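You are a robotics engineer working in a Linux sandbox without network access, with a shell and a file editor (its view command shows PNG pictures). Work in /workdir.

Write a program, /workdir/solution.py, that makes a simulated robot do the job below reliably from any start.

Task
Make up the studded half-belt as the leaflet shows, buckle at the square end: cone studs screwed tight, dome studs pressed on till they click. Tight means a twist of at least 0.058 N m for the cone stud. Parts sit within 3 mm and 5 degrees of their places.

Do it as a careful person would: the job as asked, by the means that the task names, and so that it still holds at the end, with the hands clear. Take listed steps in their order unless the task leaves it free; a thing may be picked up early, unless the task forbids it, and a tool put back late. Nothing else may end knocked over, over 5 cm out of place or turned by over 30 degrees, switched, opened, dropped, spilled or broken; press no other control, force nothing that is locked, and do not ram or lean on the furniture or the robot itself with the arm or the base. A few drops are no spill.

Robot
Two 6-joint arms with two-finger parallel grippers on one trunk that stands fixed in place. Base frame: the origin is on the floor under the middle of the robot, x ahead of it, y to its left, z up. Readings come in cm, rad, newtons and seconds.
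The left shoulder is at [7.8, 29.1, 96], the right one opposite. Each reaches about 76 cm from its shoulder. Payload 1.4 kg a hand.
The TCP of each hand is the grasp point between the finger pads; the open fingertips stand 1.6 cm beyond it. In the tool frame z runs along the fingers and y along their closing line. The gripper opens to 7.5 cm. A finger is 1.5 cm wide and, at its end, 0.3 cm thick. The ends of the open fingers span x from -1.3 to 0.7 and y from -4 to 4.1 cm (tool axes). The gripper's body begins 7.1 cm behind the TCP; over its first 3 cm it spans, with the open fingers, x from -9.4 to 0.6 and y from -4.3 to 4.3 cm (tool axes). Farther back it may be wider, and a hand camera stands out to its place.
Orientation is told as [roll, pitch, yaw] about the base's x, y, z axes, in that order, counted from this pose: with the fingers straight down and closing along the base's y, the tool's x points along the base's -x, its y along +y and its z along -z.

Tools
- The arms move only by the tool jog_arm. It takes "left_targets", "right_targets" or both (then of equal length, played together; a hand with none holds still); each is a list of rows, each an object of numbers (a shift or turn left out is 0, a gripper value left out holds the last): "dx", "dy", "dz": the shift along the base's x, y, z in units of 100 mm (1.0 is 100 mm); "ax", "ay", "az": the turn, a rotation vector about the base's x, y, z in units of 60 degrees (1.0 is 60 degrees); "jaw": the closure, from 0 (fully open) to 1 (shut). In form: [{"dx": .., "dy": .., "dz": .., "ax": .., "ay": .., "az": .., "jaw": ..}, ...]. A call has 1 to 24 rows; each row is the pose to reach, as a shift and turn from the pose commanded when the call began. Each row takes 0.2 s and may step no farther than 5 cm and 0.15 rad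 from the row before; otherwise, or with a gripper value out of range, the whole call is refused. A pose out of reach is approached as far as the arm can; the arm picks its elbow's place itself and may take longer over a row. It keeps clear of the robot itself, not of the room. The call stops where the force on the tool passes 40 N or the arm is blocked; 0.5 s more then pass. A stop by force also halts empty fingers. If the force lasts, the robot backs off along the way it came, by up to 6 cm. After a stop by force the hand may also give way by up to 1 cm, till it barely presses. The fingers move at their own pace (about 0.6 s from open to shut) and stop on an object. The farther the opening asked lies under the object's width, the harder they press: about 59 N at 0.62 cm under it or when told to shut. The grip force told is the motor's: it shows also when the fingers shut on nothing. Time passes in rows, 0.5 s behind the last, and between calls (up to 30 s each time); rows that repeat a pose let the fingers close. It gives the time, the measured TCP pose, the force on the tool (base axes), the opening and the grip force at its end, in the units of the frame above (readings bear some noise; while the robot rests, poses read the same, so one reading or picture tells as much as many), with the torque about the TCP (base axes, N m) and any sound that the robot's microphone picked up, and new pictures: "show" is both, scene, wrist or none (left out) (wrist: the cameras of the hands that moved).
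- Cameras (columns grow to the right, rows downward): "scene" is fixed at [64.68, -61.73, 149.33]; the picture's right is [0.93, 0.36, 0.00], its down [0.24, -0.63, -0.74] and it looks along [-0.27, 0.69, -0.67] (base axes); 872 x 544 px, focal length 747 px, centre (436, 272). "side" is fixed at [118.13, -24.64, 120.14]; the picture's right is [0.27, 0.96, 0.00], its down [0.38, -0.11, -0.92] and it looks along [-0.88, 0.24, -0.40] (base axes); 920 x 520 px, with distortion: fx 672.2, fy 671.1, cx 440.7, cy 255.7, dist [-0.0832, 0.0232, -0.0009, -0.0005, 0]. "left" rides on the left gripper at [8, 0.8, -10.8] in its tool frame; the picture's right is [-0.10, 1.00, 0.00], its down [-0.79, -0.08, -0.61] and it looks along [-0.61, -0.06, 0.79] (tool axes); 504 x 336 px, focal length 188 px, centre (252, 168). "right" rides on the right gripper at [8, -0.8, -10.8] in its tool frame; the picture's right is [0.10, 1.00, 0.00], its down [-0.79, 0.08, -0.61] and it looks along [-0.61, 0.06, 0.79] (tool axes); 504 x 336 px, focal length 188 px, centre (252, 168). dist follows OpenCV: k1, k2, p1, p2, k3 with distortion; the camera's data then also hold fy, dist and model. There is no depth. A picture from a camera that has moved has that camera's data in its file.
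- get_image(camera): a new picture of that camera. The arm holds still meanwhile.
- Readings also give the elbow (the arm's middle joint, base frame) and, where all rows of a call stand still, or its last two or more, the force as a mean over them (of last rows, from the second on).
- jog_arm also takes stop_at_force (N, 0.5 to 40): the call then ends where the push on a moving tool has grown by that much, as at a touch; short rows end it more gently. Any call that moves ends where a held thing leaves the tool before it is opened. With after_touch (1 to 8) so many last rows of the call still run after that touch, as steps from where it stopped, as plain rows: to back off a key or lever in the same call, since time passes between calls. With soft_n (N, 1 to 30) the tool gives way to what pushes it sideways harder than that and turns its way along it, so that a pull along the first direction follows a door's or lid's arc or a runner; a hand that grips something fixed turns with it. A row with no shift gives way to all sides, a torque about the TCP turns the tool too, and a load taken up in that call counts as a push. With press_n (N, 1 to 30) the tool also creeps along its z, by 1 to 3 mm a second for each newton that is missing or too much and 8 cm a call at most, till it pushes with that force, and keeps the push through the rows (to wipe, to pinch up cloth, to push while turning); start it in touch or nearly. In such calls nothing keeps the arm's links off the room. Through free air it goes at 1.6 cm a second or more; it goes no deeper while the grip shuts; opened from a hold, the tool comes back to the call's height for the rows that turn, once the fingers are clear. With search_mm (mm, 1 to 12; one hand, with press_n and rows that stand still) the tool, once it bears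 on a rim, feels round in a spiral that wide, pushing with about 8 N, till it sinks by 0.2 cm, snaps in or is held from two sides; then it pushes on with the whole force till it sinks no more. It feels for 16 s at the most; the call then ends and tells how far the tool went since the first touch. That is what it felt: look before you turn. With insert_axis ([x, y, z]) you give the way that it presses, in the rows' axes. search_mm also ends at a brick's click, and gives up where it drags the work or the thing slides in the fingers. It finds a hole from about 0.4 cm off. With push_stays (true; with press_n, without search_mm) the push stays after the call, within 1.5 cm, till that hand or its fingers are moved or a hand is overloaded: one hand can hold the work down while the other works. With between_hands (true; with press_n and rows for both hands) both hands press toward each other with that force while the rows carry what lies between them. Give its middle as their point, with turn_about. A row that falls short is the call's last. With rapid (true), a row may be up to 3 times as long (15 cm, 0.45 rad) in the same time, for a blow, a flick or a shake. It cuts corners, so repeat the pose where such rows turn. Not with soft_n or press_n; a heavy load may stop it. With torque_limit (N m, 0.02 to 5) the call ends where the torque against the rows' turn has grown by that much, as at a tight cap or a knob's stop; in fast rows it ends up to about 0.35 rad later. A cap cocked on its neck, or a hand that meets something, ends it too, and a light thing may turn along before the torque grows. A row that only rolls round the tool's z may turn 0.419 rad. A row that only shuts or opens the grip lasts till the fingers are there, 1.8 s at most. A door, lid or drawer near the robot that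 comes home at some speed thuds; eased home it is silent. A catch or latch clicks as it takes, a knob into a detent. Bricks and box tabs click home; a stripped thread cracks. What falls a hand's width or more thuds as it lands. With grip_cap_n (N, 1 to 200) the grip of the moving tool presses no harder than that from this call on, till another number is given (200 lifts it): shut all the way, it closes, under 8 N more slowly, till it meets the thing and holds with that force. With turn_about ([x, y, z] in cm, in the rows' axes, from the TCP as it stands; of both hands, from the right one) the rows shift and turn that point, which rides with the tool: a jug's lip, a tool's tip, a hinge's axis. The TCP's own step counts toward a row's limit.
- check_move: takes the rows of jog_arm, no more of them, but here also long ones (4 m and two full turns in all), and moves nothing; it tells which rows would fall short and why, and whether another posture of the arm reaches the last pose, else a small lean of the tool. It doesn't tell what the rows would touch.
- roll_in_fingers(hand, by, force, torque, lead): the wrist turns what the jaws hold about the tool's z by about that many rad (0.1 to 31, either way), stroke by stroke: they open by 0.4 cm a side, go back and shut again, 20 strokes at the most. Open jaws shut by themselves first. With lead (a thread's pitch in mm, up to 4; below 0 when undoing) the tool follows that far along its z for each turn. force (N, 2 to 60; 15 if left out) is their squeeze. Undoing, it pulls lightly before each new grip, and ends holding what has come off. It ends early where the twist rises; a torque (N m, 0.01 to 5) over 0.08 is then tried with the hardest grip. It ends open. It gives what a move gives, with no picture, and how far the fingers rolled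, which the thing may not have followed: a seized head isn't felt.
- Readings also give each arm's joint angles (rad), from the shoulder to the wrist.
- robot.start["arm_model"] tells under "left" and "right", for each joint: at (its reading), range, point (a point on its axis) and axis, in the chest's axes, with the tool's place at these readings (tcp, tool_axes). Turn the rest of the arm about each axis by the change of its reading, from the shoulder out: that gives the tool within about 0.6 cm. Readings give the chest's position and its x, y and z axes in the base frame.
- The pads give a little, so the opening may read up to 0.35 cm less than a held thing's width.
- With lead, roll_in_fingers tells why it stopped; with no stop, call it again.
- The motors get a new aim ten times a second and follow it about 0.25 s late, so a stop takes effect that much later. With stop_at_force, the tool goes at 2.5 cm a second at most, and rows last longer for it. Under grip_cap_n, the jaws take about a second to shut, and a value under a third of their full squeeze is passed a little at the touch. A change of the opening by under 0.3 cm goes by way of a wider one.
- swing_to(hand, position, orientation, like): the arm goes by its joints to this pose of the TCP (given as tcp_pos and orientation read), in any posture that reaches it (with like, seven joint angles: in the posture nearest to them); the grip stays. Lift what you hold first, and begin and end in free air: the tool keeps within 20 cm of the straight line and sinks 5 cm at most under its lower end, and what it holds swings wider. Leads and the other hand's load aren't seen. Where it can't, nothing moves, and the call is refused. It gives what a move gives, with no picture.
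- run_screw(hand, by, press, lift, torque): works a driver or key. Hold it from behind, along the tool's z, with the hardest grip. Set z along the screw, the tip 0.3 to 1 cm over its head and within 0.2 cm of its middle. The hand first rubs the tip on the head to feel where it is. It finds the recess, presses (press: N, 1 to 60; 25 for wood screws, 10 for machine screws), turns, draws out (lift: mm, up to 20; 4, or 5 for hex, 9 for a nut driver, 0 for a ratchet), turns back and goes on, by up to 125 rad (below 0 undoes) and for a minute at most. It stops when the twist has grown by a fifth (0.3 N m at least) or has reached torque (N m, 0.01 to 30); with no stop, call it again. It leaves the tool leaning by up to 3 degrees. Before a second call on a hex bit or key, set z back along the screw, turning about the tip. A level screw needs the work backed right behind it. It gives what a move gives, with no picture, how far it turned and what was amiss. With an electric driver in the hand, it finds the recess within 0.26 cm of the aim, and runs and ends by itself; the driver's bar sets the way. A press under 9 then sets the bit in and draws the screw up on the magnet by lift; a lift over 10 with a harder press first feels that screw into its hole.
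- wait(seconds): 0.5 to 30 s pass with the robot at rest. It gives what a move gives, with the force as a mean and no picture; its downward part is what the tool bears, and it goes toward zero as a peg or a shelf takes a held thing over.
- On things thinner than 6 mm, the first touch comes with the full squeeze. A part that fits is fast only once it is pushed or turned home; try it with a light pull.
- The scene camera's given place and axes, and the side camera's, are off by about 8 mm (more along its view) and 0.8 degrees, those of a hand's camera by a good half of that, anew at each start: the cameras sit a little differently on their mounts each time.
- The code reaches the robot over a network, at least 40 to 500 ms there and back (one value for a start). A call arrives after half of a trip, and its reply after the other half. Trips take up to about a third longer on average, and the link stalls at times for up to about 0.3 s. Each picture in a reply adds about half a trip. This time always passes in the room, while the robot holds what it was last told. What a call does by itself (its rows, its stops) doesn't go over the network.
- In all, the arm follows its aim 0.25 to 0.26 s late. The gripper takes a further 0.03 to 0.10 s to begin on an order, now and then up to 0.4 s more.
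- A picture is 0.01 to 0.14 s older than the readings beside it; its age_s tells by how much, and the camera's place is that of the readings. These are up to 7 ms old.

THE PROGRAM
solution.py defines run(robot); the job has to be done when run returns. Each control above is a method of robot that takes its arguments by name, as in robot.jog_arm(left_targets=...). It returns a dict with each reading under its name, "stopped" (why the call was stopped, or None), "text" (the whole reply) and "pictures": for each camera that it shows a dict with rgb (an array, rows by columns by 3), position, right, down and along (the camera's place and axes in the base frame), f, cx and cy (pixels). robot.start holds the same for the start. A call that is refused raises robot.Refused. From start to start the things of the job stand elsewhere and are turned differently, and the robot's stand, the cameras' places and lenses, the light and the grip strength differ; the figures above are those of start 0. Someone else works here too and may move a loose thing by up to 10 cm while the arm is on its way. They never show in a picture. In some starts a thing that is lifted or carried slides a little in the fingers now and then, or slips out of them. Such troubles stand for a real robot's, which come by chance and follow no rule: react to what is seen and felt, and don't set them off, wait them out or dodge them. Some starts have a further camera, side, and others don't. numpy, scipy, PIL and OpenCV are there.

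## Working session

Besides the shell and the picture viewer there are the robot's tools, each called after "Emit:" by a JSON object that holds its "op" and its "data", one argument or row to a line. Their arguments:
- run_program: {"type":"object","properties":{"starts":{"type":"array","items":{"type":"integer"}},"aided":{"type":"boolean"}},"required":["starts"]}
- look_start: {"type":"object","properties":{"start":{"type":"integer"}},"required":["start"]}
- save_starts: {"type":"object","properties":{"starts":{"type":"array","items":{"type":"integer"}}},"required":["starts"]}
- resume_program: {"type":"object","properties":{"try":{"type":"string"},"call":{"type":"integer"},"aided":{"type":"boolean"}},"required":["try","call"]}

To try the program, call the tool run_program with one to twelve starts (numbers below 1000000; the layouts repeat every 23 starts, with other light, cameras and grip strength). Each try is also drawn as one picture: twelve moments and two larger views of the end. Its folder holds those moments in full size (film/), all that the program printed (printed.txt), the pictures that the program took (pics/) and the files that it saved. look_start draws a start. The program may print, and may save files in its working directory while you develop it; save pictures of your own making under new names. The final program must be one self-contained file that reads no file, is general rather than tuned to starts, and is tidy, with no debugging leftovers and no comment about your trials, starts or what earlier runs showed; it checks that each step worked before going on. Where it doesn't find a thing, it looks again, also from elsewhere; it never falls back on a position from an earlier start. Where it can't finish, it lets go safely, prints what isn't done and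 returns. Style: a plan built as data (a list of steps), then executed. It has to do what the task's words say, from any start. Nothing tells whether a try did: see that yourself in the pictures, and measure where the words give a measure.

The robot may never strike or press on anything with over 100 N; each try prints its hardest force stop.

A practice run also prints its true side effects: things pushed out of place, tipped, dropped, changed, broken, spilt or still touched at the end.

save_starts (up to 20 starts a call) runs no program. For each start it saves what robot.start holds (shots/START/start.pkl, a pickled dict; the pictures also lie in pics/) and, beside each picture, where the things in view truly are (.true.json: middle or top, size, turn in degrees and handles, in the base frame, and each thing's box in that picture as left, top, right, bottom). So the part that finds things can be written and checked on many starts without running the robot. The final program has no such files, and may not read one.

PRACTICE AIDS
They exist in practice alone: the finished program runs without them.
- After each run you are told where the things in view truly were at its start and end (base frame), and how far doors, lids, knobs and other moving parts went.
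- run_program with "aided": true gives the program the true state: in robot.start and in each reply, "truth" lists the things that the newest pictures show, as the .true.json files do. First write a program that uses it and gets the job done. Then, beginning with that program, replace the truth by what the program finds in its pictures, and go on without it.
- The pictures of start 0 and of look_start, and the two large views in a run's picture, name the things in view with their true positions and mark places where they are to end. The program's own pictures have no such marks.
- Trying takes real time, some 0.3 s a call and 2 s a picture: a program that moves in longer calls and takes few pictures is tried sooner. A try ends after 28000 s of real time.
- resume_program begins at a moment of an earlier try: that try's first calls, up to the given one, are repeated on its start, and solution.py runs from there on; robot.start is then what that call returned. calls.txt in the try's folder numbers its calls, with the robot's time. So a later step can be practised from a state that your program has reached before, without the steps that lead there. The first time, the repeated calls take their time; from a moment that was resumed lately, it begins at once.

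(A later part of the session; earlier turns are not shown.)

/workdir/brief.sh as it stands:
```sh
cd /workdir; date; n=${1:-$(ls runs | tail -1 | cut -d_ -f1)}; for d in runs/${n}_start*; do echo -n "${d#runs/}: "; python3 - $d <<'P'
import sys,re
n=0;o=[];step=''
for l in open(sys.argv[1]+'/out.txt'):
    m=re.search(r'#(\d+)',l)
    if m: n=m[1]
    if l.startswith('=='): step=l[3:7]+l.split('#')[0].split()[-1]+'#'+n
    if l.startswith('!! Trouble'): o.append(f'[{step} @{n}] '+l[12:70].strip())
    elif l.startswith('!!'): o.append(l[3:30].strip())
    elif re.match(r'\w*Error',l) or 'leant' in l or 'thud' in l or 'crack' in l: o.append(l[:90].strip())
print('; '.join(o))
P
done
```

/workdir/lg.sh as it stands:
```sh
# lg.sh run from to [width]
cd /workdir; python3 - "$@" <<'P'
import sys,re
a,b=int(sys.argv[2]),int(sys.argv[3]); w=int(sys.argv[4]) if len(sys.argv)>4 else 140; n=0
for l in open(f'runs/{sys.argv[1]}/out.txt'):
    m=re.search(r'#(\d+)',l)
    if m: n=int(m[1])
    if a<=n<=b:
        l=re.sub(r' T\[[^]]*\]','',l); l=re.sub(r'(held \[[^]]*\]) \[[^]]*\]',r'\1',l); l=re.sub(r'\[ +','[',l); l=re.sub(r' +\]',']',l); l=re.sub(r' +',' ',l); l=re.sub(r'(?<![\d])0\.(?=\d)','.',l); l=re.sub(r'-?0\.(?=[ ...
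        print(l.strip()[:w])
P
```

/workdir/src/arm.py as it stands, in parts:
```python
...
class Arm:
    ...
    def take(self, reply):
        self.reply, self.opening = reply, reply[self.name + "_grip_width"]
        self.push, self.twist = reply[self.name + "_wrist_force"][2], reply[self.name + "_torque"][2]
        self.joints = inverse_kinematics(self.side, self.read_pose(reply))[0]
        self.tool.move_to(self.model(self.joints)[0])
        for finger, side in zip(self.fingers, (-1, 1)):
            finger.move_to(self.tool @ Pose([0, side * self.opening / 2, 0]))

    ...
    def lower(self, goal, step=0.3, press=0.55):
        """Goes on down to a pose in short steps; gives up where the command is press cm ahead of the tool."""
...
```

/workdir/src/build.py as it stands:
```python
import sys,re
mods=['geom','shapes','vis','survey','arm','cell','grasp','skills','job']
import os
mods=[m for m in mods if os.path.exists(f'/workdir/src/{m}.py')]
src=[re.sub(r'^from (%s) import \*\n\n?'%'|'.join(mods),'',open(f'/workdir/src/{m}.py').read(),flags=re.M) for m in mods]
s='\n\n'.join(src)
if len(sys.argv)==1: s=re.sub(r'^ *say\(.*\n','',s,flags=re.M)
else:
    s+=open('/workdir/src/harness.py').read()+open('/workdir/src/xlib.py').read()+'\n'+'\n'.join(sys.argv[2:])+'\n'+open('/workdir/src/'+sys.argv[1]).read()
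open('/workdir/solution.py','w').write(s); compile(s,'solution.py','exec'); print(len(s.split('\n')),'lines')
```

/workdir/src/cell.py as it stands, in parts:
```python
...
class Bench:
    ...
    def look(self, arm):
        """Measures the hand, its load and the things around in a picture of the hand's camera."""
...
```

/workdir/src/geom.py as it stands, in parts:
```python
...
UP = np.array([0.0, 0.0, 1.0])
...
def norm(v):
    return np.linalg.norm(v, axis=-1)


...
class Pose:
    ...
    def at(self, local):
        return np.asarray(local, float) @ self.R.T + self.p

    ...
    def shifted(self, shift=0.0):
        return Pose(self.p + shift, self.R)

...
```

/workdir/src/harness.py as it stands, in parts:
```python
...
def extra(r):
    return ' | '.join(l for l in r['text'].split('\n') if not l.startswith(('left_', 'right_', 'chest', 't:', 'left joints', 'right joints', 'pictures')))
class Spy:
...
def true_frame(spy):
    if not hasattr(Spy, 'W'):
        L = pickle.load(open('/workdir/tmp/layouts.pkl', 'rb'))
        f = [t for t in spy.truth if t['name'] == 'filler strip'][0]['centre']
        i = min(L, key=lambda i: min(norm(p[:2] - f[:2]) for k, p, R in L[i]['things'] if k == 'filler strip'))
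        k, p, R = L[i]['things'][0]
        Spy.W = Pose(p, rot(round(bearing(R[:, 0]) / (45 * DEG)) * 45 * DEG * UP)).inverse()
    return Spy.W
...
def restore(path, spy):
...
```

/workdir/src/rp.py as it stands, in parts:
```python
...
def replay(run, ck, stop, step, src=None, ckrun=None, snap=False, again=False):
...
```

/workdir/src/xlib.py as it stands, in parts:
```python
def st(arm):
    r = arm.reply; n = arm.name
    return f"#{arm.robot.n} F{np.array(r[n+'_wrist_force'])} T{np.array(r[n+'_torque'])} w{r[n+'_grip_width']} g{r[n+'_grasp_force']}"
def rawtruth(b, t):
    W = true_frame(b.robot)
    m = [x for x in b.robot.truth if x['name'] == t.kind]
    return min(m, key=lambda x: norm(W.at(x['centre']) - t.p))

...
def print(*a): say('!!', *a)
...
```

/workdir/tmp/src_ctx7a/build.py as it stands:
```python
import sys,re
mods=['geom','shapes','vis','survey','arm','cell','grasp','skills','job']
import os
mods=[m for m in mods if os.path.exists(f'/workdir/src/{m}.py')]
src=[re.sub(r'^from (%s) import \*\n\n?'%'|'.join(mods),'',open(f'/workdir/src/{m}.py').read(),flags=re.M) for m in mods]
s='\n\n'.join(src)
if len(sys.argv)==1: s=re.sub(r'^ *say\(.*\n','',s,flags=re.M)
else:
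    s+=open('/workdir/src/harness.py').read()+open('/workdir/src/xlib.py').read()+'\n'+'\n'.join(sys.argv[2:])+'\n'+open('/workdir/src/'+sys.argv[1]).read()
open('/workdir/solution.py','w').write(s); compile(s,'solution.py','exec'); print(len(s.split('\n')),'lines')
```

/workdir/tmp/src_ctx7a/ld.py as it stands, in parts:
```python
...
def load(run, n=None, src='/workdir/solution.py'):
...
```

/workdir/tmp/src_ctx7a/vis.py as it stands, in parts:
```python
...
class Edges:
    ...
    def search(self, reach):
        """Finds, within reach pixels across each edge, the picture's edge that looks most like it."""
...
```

```bash
cd /workdir; sh lg.sh 043_start150 325 400 200 | tail -30; cat runs/043_start150/calls.txt | sed -n 322,345p | cut -c1-150; ls runs/043_start150/pics | tail -30; cd src; cat tr.py cmd.py
```

```text
#340 l [-.14 .16 .02] .3 M.54 backing strap:.0 face strap:.0 rosette washer:.0
!! Trouble: the hand's camera does not show what it should
== cone stud -7.0 #343 t=None real=1132
#344 l [-.06 .1 -.01] .1 M.54 backing strap:.0 face strap:.0 rosette washer:.0
#348 r [.03 -.09 0] .4 M.55 backing strap:.0 face strap:.1 rosette washer:.0
strokes left 160.0 pitch 26.0
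!! Trouble: the hand's camera does not show what it should
== cone stud -7.0 #354 t=None real=1173
!! Trouble: the hand's camera does not show what it should
== cone stud -7.0 #360 t=None real=1197
#362 l [.07 0 -.01] .3 M.47 backing strap:.0 face strap:.0 rosette washer:.0 cone stud:.0 cone stud:.1
!! Trouble: the cone stud is not where it should be
== cone stud -7.0 #364 t=None real=1216
#366 r [.03 .07 .03] .2 M.95
#367 r [.01 -.04 -.08] .2 M.83 backing strap:.0
take Grip right cost .4 pitch 22 roll 0 at [0 0 .75] from [13.75 -18.82 0] to [-6.77 .26 2.88] spare 4.7 1.9
#368 r [-.02 -.02 -.09] .3 M.77 backing strap:.0 face strap:.1
#370 r [.06 -.03 -.03] .2 M.85 backing strap:.0
got #372 F[-.9 -1.1 -1.3] w1.25 g22.5
#374 r [.13 .02 .03] .2 M.56 held [.57 -.01 .32] m=.75 [[-.42 .16 .55] foot 3.8 tilt 1 yaw 31.0] backing strap:.0 face strap:.1 rosette washer:.0
!! Trouble: the backing strap is not where it should be
#376 r [.01 .07 -.07] .1 M.77 held [0 0 0] m=.33 [[-.32 .35 .59] foot 2.9 tilt 1 yaw 1.0] backing strap:.0 face strap:.1
#381 r [-.05 -.03 -.05] .1 M.76 backing strap:.0 face strap:.1
== cone stud -7.0 #386 t=None real=1277
#388 r [.06 .04 .1] .2 M.97
#389 r [-.01 0 -.08] .2 M.84 backing strap:.0
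take Grip left cost .8 pitch 18 roll 0 at [0 0 .75] from [13.47 -18.58 0] to [-6.77 .26 2.88] spare 2.7 2.2
!! Trouble: the hand's camera does not show what it should
!! Not done: cone stud, cone stud, dome stud, dome stud, dome stud
end real=1306
322 709.8 s get_image
323 712.5 s jog_arm
324 715.8 s jog_arm
325 719.0 s jog_arm
326 722.9 s jog_arm
327 726.0 s jog_arm
328 729.5 s jog_arm
329 732.8 s jog_arm
330 736.2 s jog_arm
331 739.6 s jog_arm
332 742.8 s jog_arm
333 746.1 s jog_arm
334 749.6 s jog_arm
335 752.9 s jog_arm
336 754.4 s jog_arm
337 756.1 s jog_arm
338 760.3 s jog_arm
339 760.4 s get_image
340 770.8 s jog_arm
341 775.1 s jog_arm
342 779.8 s jog_arm
343 779.9 s get_image
344 790.0 s jog_arm
345 794.4 s jog_arm
406_right.json
406_right.png
409_scene.json
409_scene.png
411_left.json
411_left.png
413_scene.json
413_scene.png
415_right.json
415_right.png
416_right.json
416_right.png
417_right.json
417_right.png
419_right.json
419_right.png
423_right.json
423_right.png
425_right.json
425_right.png
431_right.json
431_right.png
436_scene.json
436_scene.png
438_right.json
438_right.png
439_right.json
439_right.png
443_left.json
443_left.png
import pickle,sys
log=pickle.load(open(f'/workdir/runs/{sys.argv[1]}/log.pkl','rb'))[0]; a,b=int(sys.argv[2]),int(sys.argv[3]); last=None
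for n,name,kw,r in log:
    if a<=n<=b and r.get('truth') and (name=='get_image' or kw.get('show')=='wrist'):
        s=' '.join(f"{x['name'][:4]}{x['centre']}y{x['yaw']:.0f}t{x['tilt']}".replace(', ',' ') for x in r['truth'] if any(k in x['name'] for k in sys.argv[4:]))
        if s!=last: print(n,s)
        last=s
import sys; sys.path.insert(0,'/workdir/src')
from geom import *
import pickle
np.set_printoptions(precision=3, suppress=True, linewidth=200)
run,name,a,b=sys.argv[1],sys.argv[2],int(sys.argv[3]),int(sys.argv[4]); side=1 if name=='left' else -1
log,looks=pickle.load(open(f'/workdir/runs/{run}/log.pkl','rb'))
def rp(r): return Pose(r[name+'_tcp_pos'],Rotation.from_euler('xyz',r[name+'_orientation']).as_matrix()@DOWN)
cmd=None
for n,nm,kw,r in log:
    if nm!='jog_arm': continue
    if name+'_targets' not in kw:
        if cmd is None: cmd=rp(r)
        continue
    if cmd is None: cmd=rp(r); continue
    w=kw[name+'_targets'][-1]
    cmd=Pose(cmd.p+10*np.array([w['dx'],w['dy'],w['dz']]),rot(np.array([w['ax'],w['ay'],w['az']])*np.pi/3)@cmd.R)
    if r['stopped']: cmd=rp(r)
    if a<=n<=b: print(n,(cmd-rp(r)),inverse_kinematics(side,cmd)[0],inverse_kinematics(side,cmd)[0]-np.delete(r[name+'_joint angles'],2), r[name+'_wrist_force'])
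```

```bash
cd /workdir/src; python tr.py 043_start150 316 345 backing cone; ls ../runs/043_start150/pics | grep png | sed -n '/^32/p;/^33/p;/^34/p'; python - <<'P'
import pickle
log=pickle.load(open('/workdir/runs/043_start150/log.pkl','rb'))[0]
for n,name,kw,r in log:
    if 322<=n<=338 and name=='jog_arm': print(n,r['left_tcp_pos'],r['left_wrist_force'],r['left_torque'],r['left_grip_width'],r['left_grasp_force'],len(kw.get('left_targets',[])))
P
```

```text
316 cone[51.7 3.3 77.2]y-143t0 cone[52.0 -14.9 77.1]y-156t0 cone[51.9 -10.7 76.8]y-22t0 cone[32.8 -17.2 75.0]y-2t0 back[51.8 -3.2 75.6]y-89t0
325 cone[51.7 3.3 77.2]y58t0 cone[52.0 -14.9 77.1]y-156t0 cone[51.9 -10.7 76.8]y-22t0 cone[32.8 -17.2 75.0]y-2t0 back[51.8 -3.2 75.6]y-89t0
335 cone[51.9 3.3 77.0]y-24t0 cone[39.4 -9.9 77.1]y160t0 cone[42.3 -6.9 76.8]y-66t0 cone[32.8 -17.2 75.0]y-2t0 back[47.4 -1.4 75.6]y-133t0
339 cone[51.9 3.3 77.0]y-24t0 cone[39.4 -9.9 77.1]y160t0 cone[42.3 -6.9 76.8]y-66t0 cone[32.8 -17.2 75.0]y-2t0
340 cone[51.9 3.3 77.0]y-24t0 cone[39.4 -9.9 77.1]y160t0 cone[42.3 -6.9 76.8]y-66t0 cone[32.8 -17.2 75.0]y-2t0 back[47.4 -1.4 75.6]y-133t0
343 cone[51.9 3.3 77.0]y-24t0 cone[39.4 -9.9 77.1]y160t0 cone[42.3 -6.9 76.8]y-66t0 cone[32.8 -17.2 75.0]y-2t0
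344 cone[51.9 3.3 77.0]y-24t0 cone[39.4 -9.9 77.1]y160t0 cone[42.3 -6.9 76.8]y-66t0 cone[32.8 -17.2 75.0]y-2t0 back[47.4 -1.4 75.6]y-133t0
321_right.png
328_right.png
336_right.png
341_left.png
343_left.png
346_left.png
348_left.png
323 [51.45, 2.08, 78.05] [-8.6, 5.0, 0.7] [-0.08, 0.01, -0.08] 2.61 0.1 7
324 [51.94, 2.72, 77.98] [-7.4, 4.3, 4.9] [0.01, -0.11, 0.1] 1.25 24.8 12
325 [51.4, 2.14, 78.15] [-7.7, 4.3, 1.5] [-0.02, -0.02, -0.04] 2.57 0.0 12
326 [51.98, 2.75, 78.02] [-9.2, 4.5, 1.6] [0.07, -0.09, 0.05] 1.29 25.6 12
327 [51.66, 2.15, 78.06] [-9.0, 5.0, 1.5] [-0.04, -0.01, -0.06] 2.57 0.0 12
328 [51.94, 2.66, 77.97] [-9.1, 5.4, 1.8] [0.01, -0.04, 0.06] 1.25 18.5 12
329 [51.48, 2.28, 78.06] [-7.8, 4.5, 0.5] [0.0, -0.03, -0.05] 2.57 0.1 12
330 [51.84, 2.64, 77.93] [8.5, -3.9, 1.0] [0.11, -0.08, 0.09] 1.29 24.1 12
331 [51.59, 2.22, 78.03] [-8.1, 4.3, -0.3] [-0.01, -0.01, -0.03] 2.61 0.0 12
332 [51.93, 2.59, 77.98] [-8.5, 4.1, 0.8] [0.13, -0.16, 0.05] 1.25 19.2 12
333 [51.6, 2.32, 78.07] [-3.2, 2.6, -0.2] [-0.03, 0.0, -0.09] 2.57 0.0 12
334 [52.04, 2.6, 78.11] [7.2, -3.4, 0.8] [0.05, 0.08, 0.03] 1.29 25.3 12
335 [51.62, 2.22, 78.04] [-8.6, 4.4, 0.4] [-0.08, 0.02, -0.02] 2.61 0.1 12
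336 [51.67, 2.25, 78.01] [-7.1, 4.3, -0.4] [-0.01, -0.03, -0.01] 3.78 0.1 1
337 [51.59, 2.32, 81.87] [-6.8, 4.8, 0.0] [-0.05, -0.02, 0.02] 3.78 0.1 5
338 [26.29, 39.76, 98.4] [4.7, 1.4, 1.8] [0.02, 0.04, 0.04] 3.78 0.1 18
```

```bash
cd /workdir; ls runs/043_start204; sh lg.sh 043_start204 376 425 200; cd src; python tr.py 043_start204 376 420 backing cone
```

```text
calls.txt
ck
film
film.png
log.pkl
out.txt
pics
printed.txt
solution.py
v
#377 l [-.06 -.08 -.12] .4 M.73
seat cone stud True .8 [-.01 -.01 -.02] .0 strap [.41 .91 0] .29 [[-.01 .04 .09] foot 1.7 tilt 0 yaw -23.0]
== cone stud -11.2 #377 t=1013.2 real=1838
take Grip left cost .0 pitch 10 roll 0 at [0 0 .75] from [-7.39 -18.63 0] to [-10.79 .85 3.17] spare 3.8 5.7
#378 l [-.1 .06 .2] .5 M.69
#380 l [-.05 -.11 .14] .5 M.69
#383 l [-.02 -.01 .14] .2 M.69
#388 l [.04 -.03 .11] .3 M.70
got #390 F[-2. 3.9 3.1] w1.22 g25.0
#391 l [.09 .1 -.25] .7 M.84 held [0 0 0] m=.84 [[-.16 -.09 .3] foot 3.1 tilt 1 yaw -51.0]
#393 l [-.02 -.01 0] .1 M.85 held [0 0 0] m=.83 [[-.24 -.02 .29] foot 3.5 tilt 1 yaw -51.0]
#399 l [.07 -.04 .18] .2 M.84 held [0 0 0] m=.82 [[-.19 -.01 .3] foot 2.8 tilt 1 yaw -51.0]
sunk .31 ahead .62 [-.07 -.08 .48] [-.07 -.08 .48] #399 F[-3.8 1.9 12.6] w1.22 g25.0
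#403 l [-.07 .03 -.22] .3 M.81 cone stud:.2
seat cone stud False .17 [0 0 0] .0 strap [.39 1. 0] .36 [[4.19 -.02 -.69] foot 1.7 tilt 0 yaw -23.0]
#404 l [-.01 -.02 .05] .3 M.75 cone stud:.2
!! Trouble: the cone stud is not where it should be
== cone stud -11.2 #406 t=None real=1886
#408 r [.1 -.02 .11] .2 M.89
#411 l [.01 0 .04] .2 M.84
take Grip left cost 3.0 pitch 22 roll 0 at [0 0 .75] from [-6.76 .85 1.99] to [-10.84 .95 3.17] spare 6.6 10.0
#412 l [-.06 -.01 0] .1 M.86
#414 l [0 .04 -.01] .1 M.80
got #416 F[2.7 -1.3 -5.8] w1.22 g24.7
!! Trouble: the hand's camera does not show what it should
#418 l [-.02 -.05 -.05] .2 M.47 held [0 0 0] m=.66 [[.27 .21 -.24] foot 4.2 tilt 8 yaw -24.0] backing strap:.1 face strap:.1 rosette washer:.0 cone stud:.2 cone stud:.1 cone stud:.2
#423 l [-.07 -.01 -.05] .1 M.87
== cone stud -11.2 #425 t=None real=1946
377 cone[49.0 3.9 76.8]y-23t0 cone[34.6 -9.4 75.0]y-60t0 cone[58.9 -5.9 76.8]y7t0 cone[61.9 -8.9 77.1]y-10t0 back[53.6 -0.6 75.6]y-45t0
391 cone[49.0 3.9 76.8]y-23t0 cone[46.2 6.9 78.1]y-51t1 cone[58.9 -5.9 76.8]y7t0 cone[61.9 -8.9 77.1]y-10t0 back[53.6 -0.6 75.6]y-45t0
393 cone[49.0 3.9 76.8]y-23t0 cone[45.8 7.0 78.5]y-51t1 cone[58.9 -5.9 76.8]y7t0 cone[61.9 -8.9 77.1]y-10t0 back[53.6 -0.6 75.6]y-45t0
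399 cone[49.0 3.9 76.8]y-23t0 cone[45.8 7.0 77.8]y-51t1 cone[59.0 -5.9 76.8]y7t0 cone[61.9 -8.9 77.1]y-10t0 back[53.6 -0.6 75.6]y-45t0
403 cone[49.0 3.9 76.8]y-23t0 cone[42.5 8.3 75.5]y-152t90 cone[59.0 -5.9 76.8]y7t0 cone[61.9 -8.9 77.1]y-10t0 back[53.6 -0.6 75.6]y-45t0
406 cone[49.0 3.9 76.8]y-23t0 cone[42.5 8.3 75.5]y-152t90 cone[59.0 -5.9 76.8]y7t0 cone[61.9 -8.9 77.1]y-10t0
408 cone[49.0 3.9 76.8]y-23t0 cone[42.5 8.3 75.5]y-152t90 cone[59.0 -5.9 76.8]y7t0 cone[61.9 -8.9 77.1]y-10t0 back[53.6 -0.6 75.6]y-45t0
417 cone[45.9 7.1 78.5]y-36t5 cone[40.5 12.9 77.8]y-172t93 cone[53.4 -4.6 77.5]y-5t5 cone[55.7 -8.2 77.5]y-23t5 back[49.3 1.7 76.9]y-58t5
418 cone[49.0 3.7 79.3]y-24t8 cone[42.4 8.2 79.0]y-160t94 cone[58.6 -6.3 77.8]y6t8 cone[61.6 -9.3 77.7]y-12t8 back[53.3 -0.9 77.5]y-46t8
```

```bash
cd /workdir; sh brief.sh 043; sh lg.sh 043_start201 520 575 170
```

```text
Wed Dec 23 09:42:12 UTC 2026
043_start146: The half-belt is made up.
043_start150: [cone-7.0#291 @325] the hand's camera does not show what it should; [cone-7.0#339 @340] the hand's camera does not show what it should; [cone-7.0#343 @348] the hand's camera does not show what it should; [cone-7.0#354 @354] the hand's camera does not show what it should; [cone-7.0#360 @362] the cone stud is not where it should be; [cone-7.0#364 @374] the backing strap is not where it should be; [cone-7.0#386 @389] the hand's camera does not show what it should; Not done: cone stud, cone s
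043_start201: [dome3.4#528 @546] the dome stud did not click; The half-belt is made up.
043_start202: The half-belt is made up.
043_start203: [dome3.4#484 @485] the dome stud is not where it should be; The half-belt is made up.
043_start204: [cone-11.2#377 @404] the cone stud is not where it should be; [cone-11.2#406 @416] the hand's camera does not show what it should; [cone-11.2#425 @435] the hand's camera does not show what it should; [cone-11.2#455 @466] the hand's camera does not show what it should; [cone-11.2#482 @492] the hand's camera does not show what it should; [cone-11.2#511 @514] no hand can take the cone stud to its place; [cone-11.2#516 @531] the hand's camera does not show what it should; Not done: cone stud, dome s
043_start28: [buck-9.1#11 @35] the buckle tab does not sit in its place; [buck-9.1#37 @41] the buckle tab is not where it should be; [buck-9.1#45 @49] the buckle tab is not where it should be; [cone11.2#196 @197] the cone stud is not where it should be; The half-belt is made up.
043_start47: [fill0.0#32 @34] stopped in row 5 (left hand): the force on the tool passed; [fill0.0#39 @39] no hand gets near enough to look; [fill0.0#40 @40] no hand gets near enough to look; [fill0.0#41 @41] no hand gets near enough to look; [fill0.0#42 @42] no hand gets near enough to look; [fill0.0#43 @43] no hand gets near enough to look; [fill0.0#44 @44] no hand gets near enough to look; Not done: filler strip, rin
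043_start59: The half-belt is made up.
043_start6: #45 the left forearm leant on something, up to 7 N; The half-belt is made up.
#524 stopped in row 21 (left hand): the torque grew by the amount asked; the commanded pose is now the measured one
twist .11 True 12.98 -.02 #524 F[5.3 -2.8 2.9] w1.2 g56.7
#526 stopped in row 2 (left hand): the torque grew by the amount asked; the commanded pose is now the measured one
twist .08 True 22.64 -.06 #526 F[5.3 -3.5 2.4] w1.2 g57.2
#528 l [.02 -.15 -.12] .4 M.81
seat cone stud True 1.0 [0 0 -.01] .0 strap [-.2 2.21 0] -.95 [[.24 .01 .09] foot 2.0 tilt 0 yaw 5.0]
== dome stud 3.4 #528 t=1457.6 real=2447
take Grip right cost .6 pitch 30 roll 0 at [0 0 .63] from [-10.48 -9.61 0] to [3.2 2.15 2.88] spare 10.4 2.2
#531 r [-.09 -.03 .02] .2 M.81
#533 r [.1 -.04 .03] .1 M.81
got #535 F[3.1 2.6 -3.4] w1.41 g22.4
#536 r [-.01 -.05 .08] .2 M.75 held [0 0 0] m=.94 [[.24 -.06 .07] foot 3.5 tilt 1 yaw -136.0]
#539 r [.04 -.02 0] .2 M.71 held [0 0 0] m=.72 [[.2 -.04 .09] foot 2.6 tilt 1 yaw -136.0]
#541 r [-.02 .01 0] .1 M.72 held [0 0 0] m=.88 [[.24 -.06 .01] foot 2.6 tilt 1 yaw -136.0]
#546 r [-.1 .18 .12] .2 M.70 held [-.3 .02 .42] m=.87 [[.15 -.59 .33] foot 2.0 tilt 11 yaw -133.0]
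sunk .41 ahead .55 [.16 .88 .13] [.16 .88 .13] #546 F[3.2 1.4 8.6] w1.41 g22.9
!! Trouble: the dome stud did not click
#555 r [-.06 -.07 -.04] .2 M.81 held [-.53 .04 .64] m=1.00 [[-.11 -1.34 .71] foot 2.5 tilt 23 yaw -128.0]
#560 r [.04 -.05 -.14] .2 M.76
== dome stud 3.4 #564 t=None real=2515
#565 r [.08 -.03 .11] .1 M.80
#566 r [.06 -.02 .03] .3 M.93
take Grip right cost 1.3 pitch 34 roll 0 at [0 0 .63] from [4.63 -15.8 0] to [3.19 2.26 2.88] spare 9.3 2.7
#567 r [.07 -.12 .03] .2 M.77
#569 r [.02 0 .04] .1 M.71
got #571 F[1.7 .3 -3.4] w1.44 g21.1
#573 r [-.03 .03 -.04] .2 M.82 held [0 0 0] m=.85 [[.26 .04 .03] foot 3.5 tilt 0 yaw -125.0]
```

```bash
cd /workdir; python3 - <<'P'
import glob,re,numpy as np
np.set_printoptions(precision=2,suppress=True,linewidth=200)
rows=[]
for f in sorted(glob.glob('runs/04[0-3]_*/out.txt')):
    last=None;kind=None;take=None;got=None
    L=open(f).read().split('\n')
    for i,l in enumerate(L):
        if l.startswith('=='): kind=l[3:7]
        if l.startswith('  take'): take=l
        if l.startswith('   got'): got=l
        if 'sunk' in l and kind in('cone','dome'):
            m=[re.search(r'true-est \[([^]]*)\] foot (\S+)',x) for x in L[i-2:i]]
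            if all(m):
                e=np.array(m[0][1].split(),float)
                fr=np.array(re.search(r'from \[([^]]*)\]',take)[1].split(),float)
                fz=float(re.search(r'F\[([^]]*)\]',got)[1].split()[2])
                rows.append((kind,f[5:17],e,float(l.split()[1]),float(m[1][2]),fr,fz,take.split()[6]))
for k in('cone','dome'):
    E=np.array([r[2] for r in rows if r[0]==k]);print(k,len(E),E.mean(0),E.std(0), 'sunk',np.percentile([r[3] for r in rows if r[0]==k],[0,5,25,50,75,95,100]))
for r in rows:
    if np.linalg.norm(r[2][:2])>0.16 or abs(r[2][2]-0.04)>0.16 or r[3]<0.2: print(*r)
P
```

```text
cone 38 [-0.01 -0.01  0.08] [0.12 0.06 0.08] sunk [-0.02  0.13  0.32  0.36  0.39  0.47  0.49]
dome 9 [-0.01 -0.04  0.08] [0.14 0.04 0.03] sunk [0.4  0.4  0.41 0.44 0.47 0.53 0.57]
cone 043_start201 [0.17 0.02 0.09] 0.44 2.2 [ -3.72 -14.6    0.  ] -3.1 34
cone 043_start201 [0.26 0.01 0.15] 0.37 2.2 [ -0.85 -19.15   0.  ] -3.2 22
cone 043_start201 [0.31 0.05 0.16] 0.14 2.8 [ 14.17 -18.81   0.  ] -1.6 22
cone 043_start201 [0.33 0.   0.08] 0.33 2.5 [ 14.17 -18.81   0.  ] -1.6 22
dome 043_start201 [ 0.24 -0.06  0.01] 0.41 2.0 [-10.48  -9.61   0.  ] -3.4 30
dome 043_start201 [ 0.23 -0.01  0.11] 0.57 1.9 [  4.63 -15.8    0.  ] -3.4 34
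cone 043_start203 [-0.08  0.04  0.05] 0.06 2.8 [  5.88 -18.94   0.  ] -4.5 34
cone 043_start203 [-0.14 -0.02  0.24] 0.46 2.5 [-10.1  -18.45   0.  ] -3.1 10
cone 043_start204 [-0.24 -0.02  0.29] 0.31 2.8 [ -7.39 -18.63   0.  ] 3.1 10
cone 043_start28/ [0.09 0.13 0.06] -0.02 2.8 [ -7.59 -19.06   0.  ] -2.2 10
cone 043_start59/ [-0.14 -0.11  0.  ] 0.38 2.5 [ 17.42 -19.65   0.  ] -2.4 34
cone 043_start6/o [-0.1  -0.15  0.02] 0.33 2.5 [  8.   -17.62   0.  ] -4.2 38
```

```bash
cd /workdir/src; export OPENBLAS_NUM_THREADS=1; cp -r /workdir/src /workdir/tmp/src_ctx8a; grep -l search_mm ../runs/*/solution.py | head; cat x7.py; python - <<'P'
from rp import *
import shutil
G,b=replay('043_start204',377,393,9,snap=True)
shutil.copy('/workdir/tmp/rp/ck/393.pkl','/workdir/tmp/s204_393.pkl')
G,b=replay('043_start201',528,541,10,snap=True)
shutil.copy('/workdir/tmp/rp/ck/541.pkl','/workdir/tmp/s201_541.pkl')
P
```

```text
def run(robot):
    P = __import__('builtins').print
    b = Bench(robot); arm = b.arms[0]; start = arm.read_pose(robot.start)
    def ok(pose):
        row = dict(zip(("dx", "dy", "dz", "ax", "ay", "az"), np.r_[(pose.p - start.p) / 10, rotvec(pose.R @ start.R.T) / (60 * DEG)].tolist()))
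        far = dict(row, dx=row['dx'] + (38 - pose.p[0]) / 10)
        t = robot.check_move(left_targets=[dict(far, dz=0), far, row])['text']
        return 'body' not in t and 'itself' not in t and 'meet' not in t, t
    for y, z, yaw, pitch in ((10, 76, -39, 12), (10, 76, 0, 0), (10, 76, -39, -15), (10, 76, -70, 0), (10, 76, -100, 0), (10, 76, -135, 0), (0, 76, -50, 10), (10, 81, -39, 12), (10, 84, -39, 12), (10, 76, -39, 35)):
        lo, hi = 12, 36
        for i in range(7):
            m = (lo + hi) / 2; good, t = ok(Pose([m, y, z], tool_axes(yaw * DEG, pitch * DEG)))
            if good: hi = m
            else: lo = m; why = t
        pose = Pose([hi, y, z], tool_axes(yaw * DEG, pitch * DEG)); h = hand_things(pose, 5, arm.mount)
        P(y, z, yaw, pitch, round(hi, 1), 'cam', h[1].p, 'minx', [round(pose.at(s.corners)[:, 0].min(), 1) for s in h[0].shape.solids])
    P(why[:300])
```

```bash
cd /workdir/src; cat > x8.py <<'P'
def run(robot):
    P = __import__('builtins').print
    spy = Spy(robot, N); b = restore(PATH, spy); arm = [a for a in b.arms if a.held][0]; t = arm.held
    b.look(arm)
    def tr():
        W = true_frame(spy); x = rawtruth(b, t); s = [x for x in spy.truth if x['name'] == 'backing strap'][0]
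        return W.at(x['centre']), x['foot_top_z'][0] - 74, x['tilt'], W.at(s['centre']), s['yaw']
    P(tr(), arm.tool.p)
    arm.lower(arm.tool.shifted(-0.3 * UP)); b.look(arm); P(tr(), arm.tool.p, st(arm))
    r = spy.jog_arm(**{arm.name + '_targets': [{}] * 3}, press_n=8, search_mm=4, insert_axis=[0, 0, -1], show='wrist')
    P(extra(r)); arm.take(r); arm.command = arm.joints; b.look(arm); P(tr(), arm.tool.p, st(arm), r['t'])
P
python build.py x8.py N=393 "PATH='/workdir/tmp/s204_393.pkl'"
```

```text
1825 lines
```

Emit:
{"op": "resume_program", "data": {
  "try": "043_start204",
  "call": 393,
  "aided": true
}}

```text
start 204: the program ran to its end; ended at 1064 s after 3 calls; force stops 0; side effects: belt cone b is still touched; picture: runs/044_start204/film.png
truly, at the start (base frame, cm): buckle tab middle [29.1, 3.2, 75.5], turned -15.0 degrees; ring tab middle [54.6, -25.2, 75.5], turned 145.0 degrees; filler strip middle [71.7, 1.7, 75.5], turned -37.0 degrees; face strap middle [55.7, 16.4, 75.4], turned -61.0 degrees; rosette washer middle [45.6, -6.4, 75.3], turned -51.0 degrees; rosette washer middle [49.2, -10.8, 75.3], turned -51.0 degrees; cone stud middle [37.9, -6.6, 75.0], turned -20.0 degrees; cone stud middle [34.6, -9.4, 75.0], turned -60.0 degrees; cone stud middle [44.0, -17.9, 75.0], turned 16.0 degrees; cone stud middle [47.2, -20.5, 75.0], turned -3.0 degrees; dome stud middle [36.4, -2.7, 74.6], turned 18.0 degrees; dome stud middle [39.9, -11.8, 74.6], turned -39.0 degrees; dome stud middle [52.1, -14.9, 74.6], turned 79.0 degrees; strap rest middle [29.2, 3.2, 74.6], turned -15.0 degrees; washer rest middle [47.4, -8.6, 74.6], turned -51.0 degrees; brown box lid flap middle [21.8, 27.0, 74.1], turned to 0.0 degrees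 (shut 90.0, open 0.0)
truly, at the end (base frame, cm): buckle tab middle [46.1, 6.8, 75.1], turned -44.0 degrees; ring tab middle [61.5, -8.4, 75.1], turned 135.0 degrees; filler strip middle [54.0, -1.0, 75.1], turned -45.0 degrees; face strap middle [54.1, -1.0, 75.6], turned -45.0 degrees; rosette washer middle [46.1, 6.9, 75.9], turned -36.0 degrees; rosette washer middle [62.0, -8.9, 75.9], turned -40.0 degrees; cone stud middle [49.0, 3.9, 76.8], turned -23.0 degrees; cone stud middle [45.8, 6.9, 77.8], turned -52.0 degrees; cone stud middle [59.0, -5.9, 76.8], turned 7.0 degrees; cone stud middle [61.9, -8.9, 77.1], turned -10.0 degrees; dome stud middle [36.4, -2.7, 74.6], turned 18.0 degrees; dome stud middle [39.9, -11.8, 74.6], turned -39.0 degrees; dome stud middle [52.1, -14.9, 74.6], turned 79.0 degrees; backing strap middle [53.6, -0.7, 75.6], turned -45.0 degrees; strap rest middle [55.7, 16.4, 74.6], turned -61.0 degrees; washer rest middle [47.4, -8.6, 74.6], turned -51.0 degrees
truly, parts that move: brown box lid flap turns from 90 (shut) to 0 (open) degrees: 0 at the start, 0 to 0 on the way, 0 at the end; brown box left lid wing turns from 90 (shut) to 0 (open) degrees: 0 at the start, 0 to 0 on the way, 0 at the end; brown box lid turns from 90 (shut) to 0 (open) degrees: 0 at the start, 0 to 0 on the way, 0 at the end
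(array([-11.07,   0.83,   4.5 ]), 3.5, 1, array([-0.18,  0.98,  1.6 ]), -45.0) [-11.     0.83   5.34]
(array([-11.07,   0.83,   4.2 ]), 3.200000000000003, 1, array([-0.18,  0.98,  1.6 ]), -45.0) [-11.01   0.82   5.02] #395 F[ 1.9 -0.5  1.3] T[ 0.06 -0.01  0.  ] w1.22 g25.0
the left tool went since the first touch: [-0.05, -0.03, -0.02]
(array([-11.  ,   0.76,   3.8 ]), 2.799999999999997, 2, array([-0.11,  0.9 ,  1.6 ]), -45.0) [-11.04   0.77   4.62] #396 F[ 3.7 -1.4  9.8] T[ 0.01 -0.12  0.05] w1.22 g24.9 1063.3
```

```bash
cd /workdir/src; cat ../runs/044_start204/out.txt | cut -c1-200; cat ../runs/044_start204/calls.txt | tail -4; python - <<'P'
import pickle
log=pickle.load(open('/workdir/runs/043_start201/log.pkl','rb'))[0]
for n,name,kw,r in log:
    if 537<=n<=553 and name=='jog_arm': print(n,r['right_tcp_pos'],r['right_wrist_force'],r['right_joint angles'],len(kw.get('right_targets',[])))
P
python cmd.py 043_start201 right 537 547; python tr.py 043_start201 536 560 backing dome; cd ..; python3 - <<'P'
import glob,re
n=[]
for f in sorted(glob.glob('runs/04[0-3]_*/out.txt')):
    L=open(f).read().split('\n')
    for i,l in enumerate(L):
        if l.startswith('=='): kind=l[3:7]
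        if 'sunk' in l and kind=='dome':
            n.append((any('snap' in x for x in L[i-3:i]), l.split()[1], l.split()[3], re.search(r'F\[([^]]*)\]',l)[1].split()[2]))
print(len(n), sum(x[0] for x in n)); print([x for x in n if not x[0]]); print([x[1:] for x in n if x[0]])
P
```

```text
  look#393 l [-0.02 -0.01  0.  ] 0.1 M0.85 held [ 0. -0.  0.] [-0.02 -0.03  0.  ] m=0.83 [true-est [-0.24 -0.02  0.29] foot 3.5 tilt 1 yaw -51.0]
  look#395 l [-0.03  0.01 -0.07] 0.2 M0.82 held [ 0. -0.  0.] [ 0.   -0.01 -0.  ] m=0.74 [true-est [-0.24 -0.01  0.31] foot 3.2 tilt 1 yaw -51.0]
   #396 the left tool went since the first touch: [-0.05, -0.03, -0.02]
  look#396 l [ 0.12 -0.12  0.2 ] 0.3 M0.86 held [ 0. -0. -0.] [ 0.01 -0.01 -0.  ] m=0.82 [true-est [-0.17 -0.04  0.3 ] foot 2.8 tilt 2 yaw -52.0]
393 1043.3 s get_image
394 1045.0 s jog_arm
395 1045.2 s get_image
396 1063.3 s jog_arm
537 [60.15, -5.57, 78.83] [-7.1, -2.2, 0.9] [0.41, 1.157, 0.0, 0.85, 0.599, 1.508, -0.044] 6
538 [60.01, -5.54, 78.47] [0.6, -0.7, 1.5] [0.408, 1.152, 0.0, 0.873, 0.579, 1.501, -0.042] 6
540 [60.02, -5.42, 78.55] [-6.0, -1.5, -0.4] [0.41, 1.161, 0.0, 0.853, 0.595, 1.499, -0.044] 6
542 [60.05, -5.49, 78.18] [-10.4, -4.0, 2.4] [0.41, 1.169, 0.0, 0.852, 0.588, 1.499, -0.045] 2
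543 [60.09, -5.45, 78.11] [-10.1, -5.0, 3.8] [0.41, 1.171, 0.0, 0.85, 0.586, 1.499, -0.044] 2
544 [60.18, -5.47, 78.06] [1.7, -0.1, 6.6] [0.408, 1.171, 0.0, 0.852, 0.581, 1.499, -0.045] 2
545 [60.36, -5.38, 77.91] [3.2, 1.4, 8.6] [0.408, 1.169, 0.0, 0.867, 0.557, 1.499, -0.045] 2
547 [60.57, -5.31, 77.73] [-8.0, -2.7, 8.0] [0.408, 1.182, 0.0, 0.853, 0.555, 1.499, -0.045] 2
548 [60.7, -5.26, 77.51] [4.0, 2.2, 11.8] [0.408, 1.178, 0.0, 0.874, 0.524, 1.499, -0.045] 2
549 [60.67, -5.23, 77.35] [-4.7, -2.4, 13.9] [0.408, 1.185, 0.0, 0.862, 0.534, 1.499, -0.045] 2
550 [60.68, -5.35, 77.26] [-3.2, -1.5, 17.3] [0.407, 1.178, 0.0, 0.881, 0.517, 1.499, -0.045] 2
551 [60.6, -5.27, 77.02] [-4.6, -1.7, 22.8] [0.408, 1.189, 0.0, 0.867, 0.527, 1.501, -0.045] 2
552 [60.88, -5.11, 77.68] [-5.6, -2.5, 0.0] [0.41, 1.192, 0.0, 0.836, 0.552, 1.499, -0.045] 2
553 [60.05, -5.48, 78.97] [7.1, 3.5, -1.7] [0.408, 1.157, 0.0, 0.841, 0.609, 1.499, -0.045] 5
537 [-0.101  0.066  0.059  0.01  -0.007 -0.009] [ 0.41   1.136  0.893  0.564  1.508 -0.031] [ 0.    -0.021  0.043 -0.035  0.     0.013] [-7.1, -2.2, 0.9]
538 [-0.036  0.086  0.164  0.006 -0.007 -0.011] [ 0.41   1.139  0.897  0.559  1.504 -0.031] [ 0.002 -0.013  0.024 -0.02   0.003  0.011] [0.6, -0.7, 1.5]
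540 [-0.02   0.027  0.157  0.005 -0.007 -0.012] [ 0.411  1.146  0.879  0.574  1.505 -0.032] [ 0.001 -0.015  0.026 -0.021  0.006  0.012] [-6.0, -1.5, -0.4]
542 [-0.019  0.05   0.214  0.004 -0.008 -0.013] [ 0.411  1.15   0.884  0.564  1.506 -0.032] [ 0.001 -0.019  0.032 -0.024  0.007  0.013] [-10.4, -4.0, 2.4]
543 [-0.06   0.01  -0.015  0.004 -0.008 -0.013] [ 0.411  1.154  0.888  0.556  1.506 -0.032] [ 0.001 -0.017  0.038 -0.03   0.007  0.012] [-10.1, -5.0, 3.8]
544 [-0.151  0.03  -0.264  0.003 -0.005 -0.013] [ 0.411  1.158  0.892  0.548  1.506 -0.032] [ 0.003 -0.013  0.04  -0.033  0.007  0.013] [1.7, -0.1, 6.6]
545 [-0.333 -0.06  -0.413 -0.001  0.006 -0.012] [ 0.411  1.162  0.896  0.54   1.506 -0.032] [ 0.003 -0.007  0.029 -0.017  0.007  0.013] [3.2, 1.4, 8.6]
547 [-0.98  -0.338 -0.869 -0.013  0.028 -0.013] [ 0.411  1.17   0.9    0.55   1.507 -0.032] [ 0.003 -0.012  0.047 -0.005  0.008  0.013] [-8.0, -2.7, 8.0]
536 dome[60.3 -5.7 78.1]y-136t1 dome[42.1 -8.7 74.6]y-47t0 dome[48.6 -19.3 74.6]y-109t0 back[57.6 -2.9 75.6]y-46t0
539 dome[60.2 -5.7 77.2]y-136t1 dome[42.1 -8.7 74.6]y-47t0 dome[48.6 -19.3 74.6]y-109t0 back[57.6 -2.9 75.6]y-46t0
541 dome[60.2 -5.6 77.2]y-136t1 dome[42.1 -8.7 74.6]y-47t0 dome[48.6 -19.3 74.6]y-109t0 back[57.6 -2.9 75.6]y-46t0
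546 dome[60.6 -5.4 76.8]y-133t11 dome[42.1 -8.7 74.6]y-47t0 dome[48.6 -19.3 74.6]y-109t0 back[57.7 -2.9 75.6]y-46t0
555 dome[41.8 -4.5 77.5]y-128t23 dome[42.1 -8.7 74.6]y-47t0 dome[48.6 -19.3 74.6]y-109t0 back[57.7 -2.9 75.6]y-46t0
560 dome[40.9 -5.2 74.6]y-131t0 dome[42.1 -8.7 74.6]y-47t0 dome[48.6 -19.3 74.6]y-109t0 back[57.7 -2.9 75.6]y-46t0
22 13
[(False, '0.41', '-0.01', '2.4'), (False, '0.41', '0.55', '8.6'), (False, '0.57', '0.03', '1.4'), (False, '0.44', '0.08', '2.6'), (False, '0.45', '0.09', '1.8'), (False, '0.47', '0.03', '1.7'), (False, '0.47', '0.09', '3.'), (False, '0.4', '0.21', '4.1'), (False, '0.41', '0.14', '2.3')]
[('0.54', '0.13', '2.7'), ('0.64', '0.1', '3.8'), ('0.59', '-0.0', '2.8'), ('0.57', '0.22', '4.1'), ('0.51', '0.09', '4.7'), ('0.51', '-0.03', '2.5'), ('0.43', '0.21', '4.4'), ('0.52', '0.08', '1.4'), ('0.51', '0.21', '7.2'), ('0.48', '0.14', '3.2'), ('0.51', '0.27', '4.7'), ('0.51', '0.14', '4.6'), ('0.6', '0.18', '3.8')]
```

```bash
cd /workdir; python3 - <<'P'
import glob,re,numpy as np
for f in sorted(glob.glob('runs/043_*/out.txt')):
    print(f[5:17]); o=''
    for l in open(f):
        if l.startswith('== cone'): print(o); o='  '
        if 'seat cone' in l:
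            m=re.search(r'strap \[([^]]*)\] (\S+)',l); p=m[1].split(); o+=f' S({float(p[0]):.1f},{float(p[1]):.1f},{float(m[2]):.0f})'
        if ' fwd ' in l:
            m=re.search(r'fwd \[([^]]*)\] (\S+) (\S+) (\S+) \[([^]]*)\] (\S+)',l); o+=f' {float(m[4]):.0f}'; last=m
        if 'twist 0.11' in l and last: p=last[5].split(); o+=f' R({float(p[0]):.1f},{float(p[1]):.1f},{float(last[6]):.0f})'; last=None
        if 'twist 0.11' in l: o+='t'
    print(o)
P
```

```text
043_start146

   S(0.1,0.1,0) 4 1 -1 2 -0 -0 -1 -0 2 -1 0 2 -0 1 R(-0.0,0.0,0)ttt S(0.4,0.3,0)
   S(0.4,0.3,0) 1 2 0 -0 0 0 0 -0 -0 0 0 0 R(-0.3,0.3,-0)tttt S(-0.1,0.3,-0)
   S(-0.2,0.3,-0) 4 4 -1 -1 0 1 1 -1 -0 -1 -1 0 R(-0.3,0.3,-0)ttt S(-0.7,0.3,-1)
   S(-0.8,0.3,-1) 3 2 2 1 0 1 1 -0 -0 0 -0 -1 R(-1.0,0.4,-2)tttt S(-1.6,0.5,-2)
043_start150

   S(0.1,-0.1,-0) 5 3 3 -0 1 -0 0 0 0 -2 -3 -2 R(-0.0,-0.1,0)tttt S(0.1,0.4,1)
   S(0.1,0.4,1) 3 0 0 2 0 -0 -2 1 0 -1 -1 -1 R(0.0,0.3,1)tttt S(0.1,0.3,0)
   S(0.1,0.3,1) 5 2 2 1 1 1
  
  
  
  
  
  
043_start201

   S(0.2,0.2,0) 4 3 2 3 3 1 1 3 2 2 1 4 3 1 2 1 1 2 2 R(0.3,0.7,1)tttt S(0.8,0.8,1)
   S(0.8,0.8,1) 2 4 3 2 2 1 2 1 2 1 1 1 -0 -1 -0 0 0 0 R(0.8,1.3,2)tt S(0.9,1.7,1)
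   S(0.8,1.8,2) 2 0 -0 1 1 -0 -0 -0 -0 0 -1 0 0 0 R(0.5,2.0,1)tttt S(0.3,2.0,-0)
   S(0.1,2.1,-0) 5 3 4 2 2 0 0 0 1 1 0 -1 R(-0.0,2.2,-1)ttt S(-0.2,2.2,-1)
043_start202

   S(0.1,0.0,0) 2 1 2 0 0 0 -0 0 -1 0 -0 -0 0 0 -1 -1 -0 0 2 R(-0.8,-0.0,-1)tttttt S(-0.1,0.0,-1)
   S(-0.1,0.1,-1) 2 0 0 1 -0 -1 -0 -2 -1 -0 -0 -2 -1 -1 -1 0 R(-0.3,0.1,-3)tttt S(0.1,0.3,-3)
   S(0.1,0.2,-3) 3 2 -0 0 1 1 -0 0 -0 0 0 -1 0 R(-0.4,0.2,-2)ttttt S(-1.2,-0.1,-1)
   S(-1.2,-0.1,-1) 3 2 1 1 1 -1 -1 -1 0 -1 -1 -0 R(-1.3,-0.1,-0)tttt S(-1.6,-0.1,-1)
043_start203

   S(0.2,0.2,0) 2 3 1 -0 1 1 2 0 -0 1 0 1 -1 1 -1 -0 0 -0 0 R(-0.2,0.1,-1)ttttt S(0.1,0.0,-2)
   S(0.2,0.0,-2) 2 2 0 0 1 0 0 -1 0 0 -1 0 -1 -1 -0 -1 0 -2 R(-0.1,-0.0,-4)ttt S(-0.6,-0.2,-4)
   S(-0.6,-0.1,-3) 2 2 -0 0 0 0 -2 -1 -1 -0 0 -0 R(-0.8,-0.1,-4)tttt S(-1.4,0.1,-4)
   S(-1.4,0.1,-4) 6 4 0 2 2 0 -0 1 -0 1 -1 -2 R(-1.4,0.0,-4)ttt S(-1.6,-0.1,-4)
043_start204

   S(0.1,0.1,0) 2 2 2 2 2 0 -0 0 2 1 1 -1 1 1 1 0 -0 -0 R(-0.3,0.1,-0)tttt S(0.2,0.4,0)
   S(0.1,0.5,-0) 6 3 2 3 3 1 3 1 1 1 1 0 0 0 -0 -0 0 R(0.4,0.7,-0)ttt S(0.7,0.8,1)
   S(0.8,0.8,1) 6 -0 0 1 -1 1 -0 -2 -1 0 0 -2 R(0.5,0.9,0)ttt S(0.4,0.9,0)
   S(0.4,1.0,0)
  
  
  
  
  
  
043_start28/

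  
   S(-0.2,-0.0,0) 2 4 -0 -0 1 0 0 2 0 -2 -1 1 R(-0.2,-0.3,-0)tttt S(-0.1,-0.0,0)
   S(-0.1,0.0,0) 6 2 -0 -0 1 0 -1 -2 -2 0 -2 -1 R(-0.1,-0.2,-0)ttt S(-0.2,0.1,0)
   S(-0.2,0.1,0) 3 2 -0 -2 1 -0 1 -1 0 -2 -2 0 R(-0.1,0.0,-1)tttt S(-0.5,-0.3,-1)
   S(-0.5,-0.2,-1) 4 1 0 1 1 0 -3 -1 -1 -1 -1 0 R(-0.4,-0.1,-1)tttt S(-0.7,-0.3,-1)
043_start47/

043_start59/

   S(0.0,0.1,0) 4 2 2 2 2 2 -0 1 1 1 -1 -1 -0 1 -0 0 2 -0 R(-0.3,0.0,-1)ttt S(0.0,0.5,1)
   S(0.0,0.6,1) 4 3 2 3 3 2 2 2 2 -0 1 2 1 -0 1 1 1 R(0.2,0.8,1)ttt S(0.5,0.8,2)
   S(0.6,0.7,2) 3 -1 -0 0 0 0 -0 -1 2 -1 0 -1 R(0.4,0.6,2)ttt S(-0.1,0.5,2)
   S(-0.1,0.5,2) 3 2 5 0 0 -0 -1 0 0 -0 0 -3 R(-0.2,0.3,3)tttt S(-0.3,0.6,2)
043_start6/o

   S(0.2,0.0,0) 4 3 1 4 2 4 4 1 0 2 0 2 2 1 0 3 2 2 2 0 1 R(0.1,0.4,1)tttt S(0.6,0.6,1)
   S(0.7,0.5,1) 4 2 1 3 0 1 1 0 0 0 -0 -1 -0 -1 0 -1 0 -1 R(0.4,0.5,0)tt S(0.0,0.2,-1)
   S(-0.0,0.3,-1) 4 5 2 0 3 0 -0 -1 -1 -1 -1 -1 R(-0.0,0.2,-1)ttt S(-0.2,0.2,-1)
   S(-0.2,0.2,-1) 5 2 1 -0 0 -1 1 -1 -1 -1 -0 -2 R(-0.4,0.3,-1)tttt S(-0.7,0.4,-1)
```

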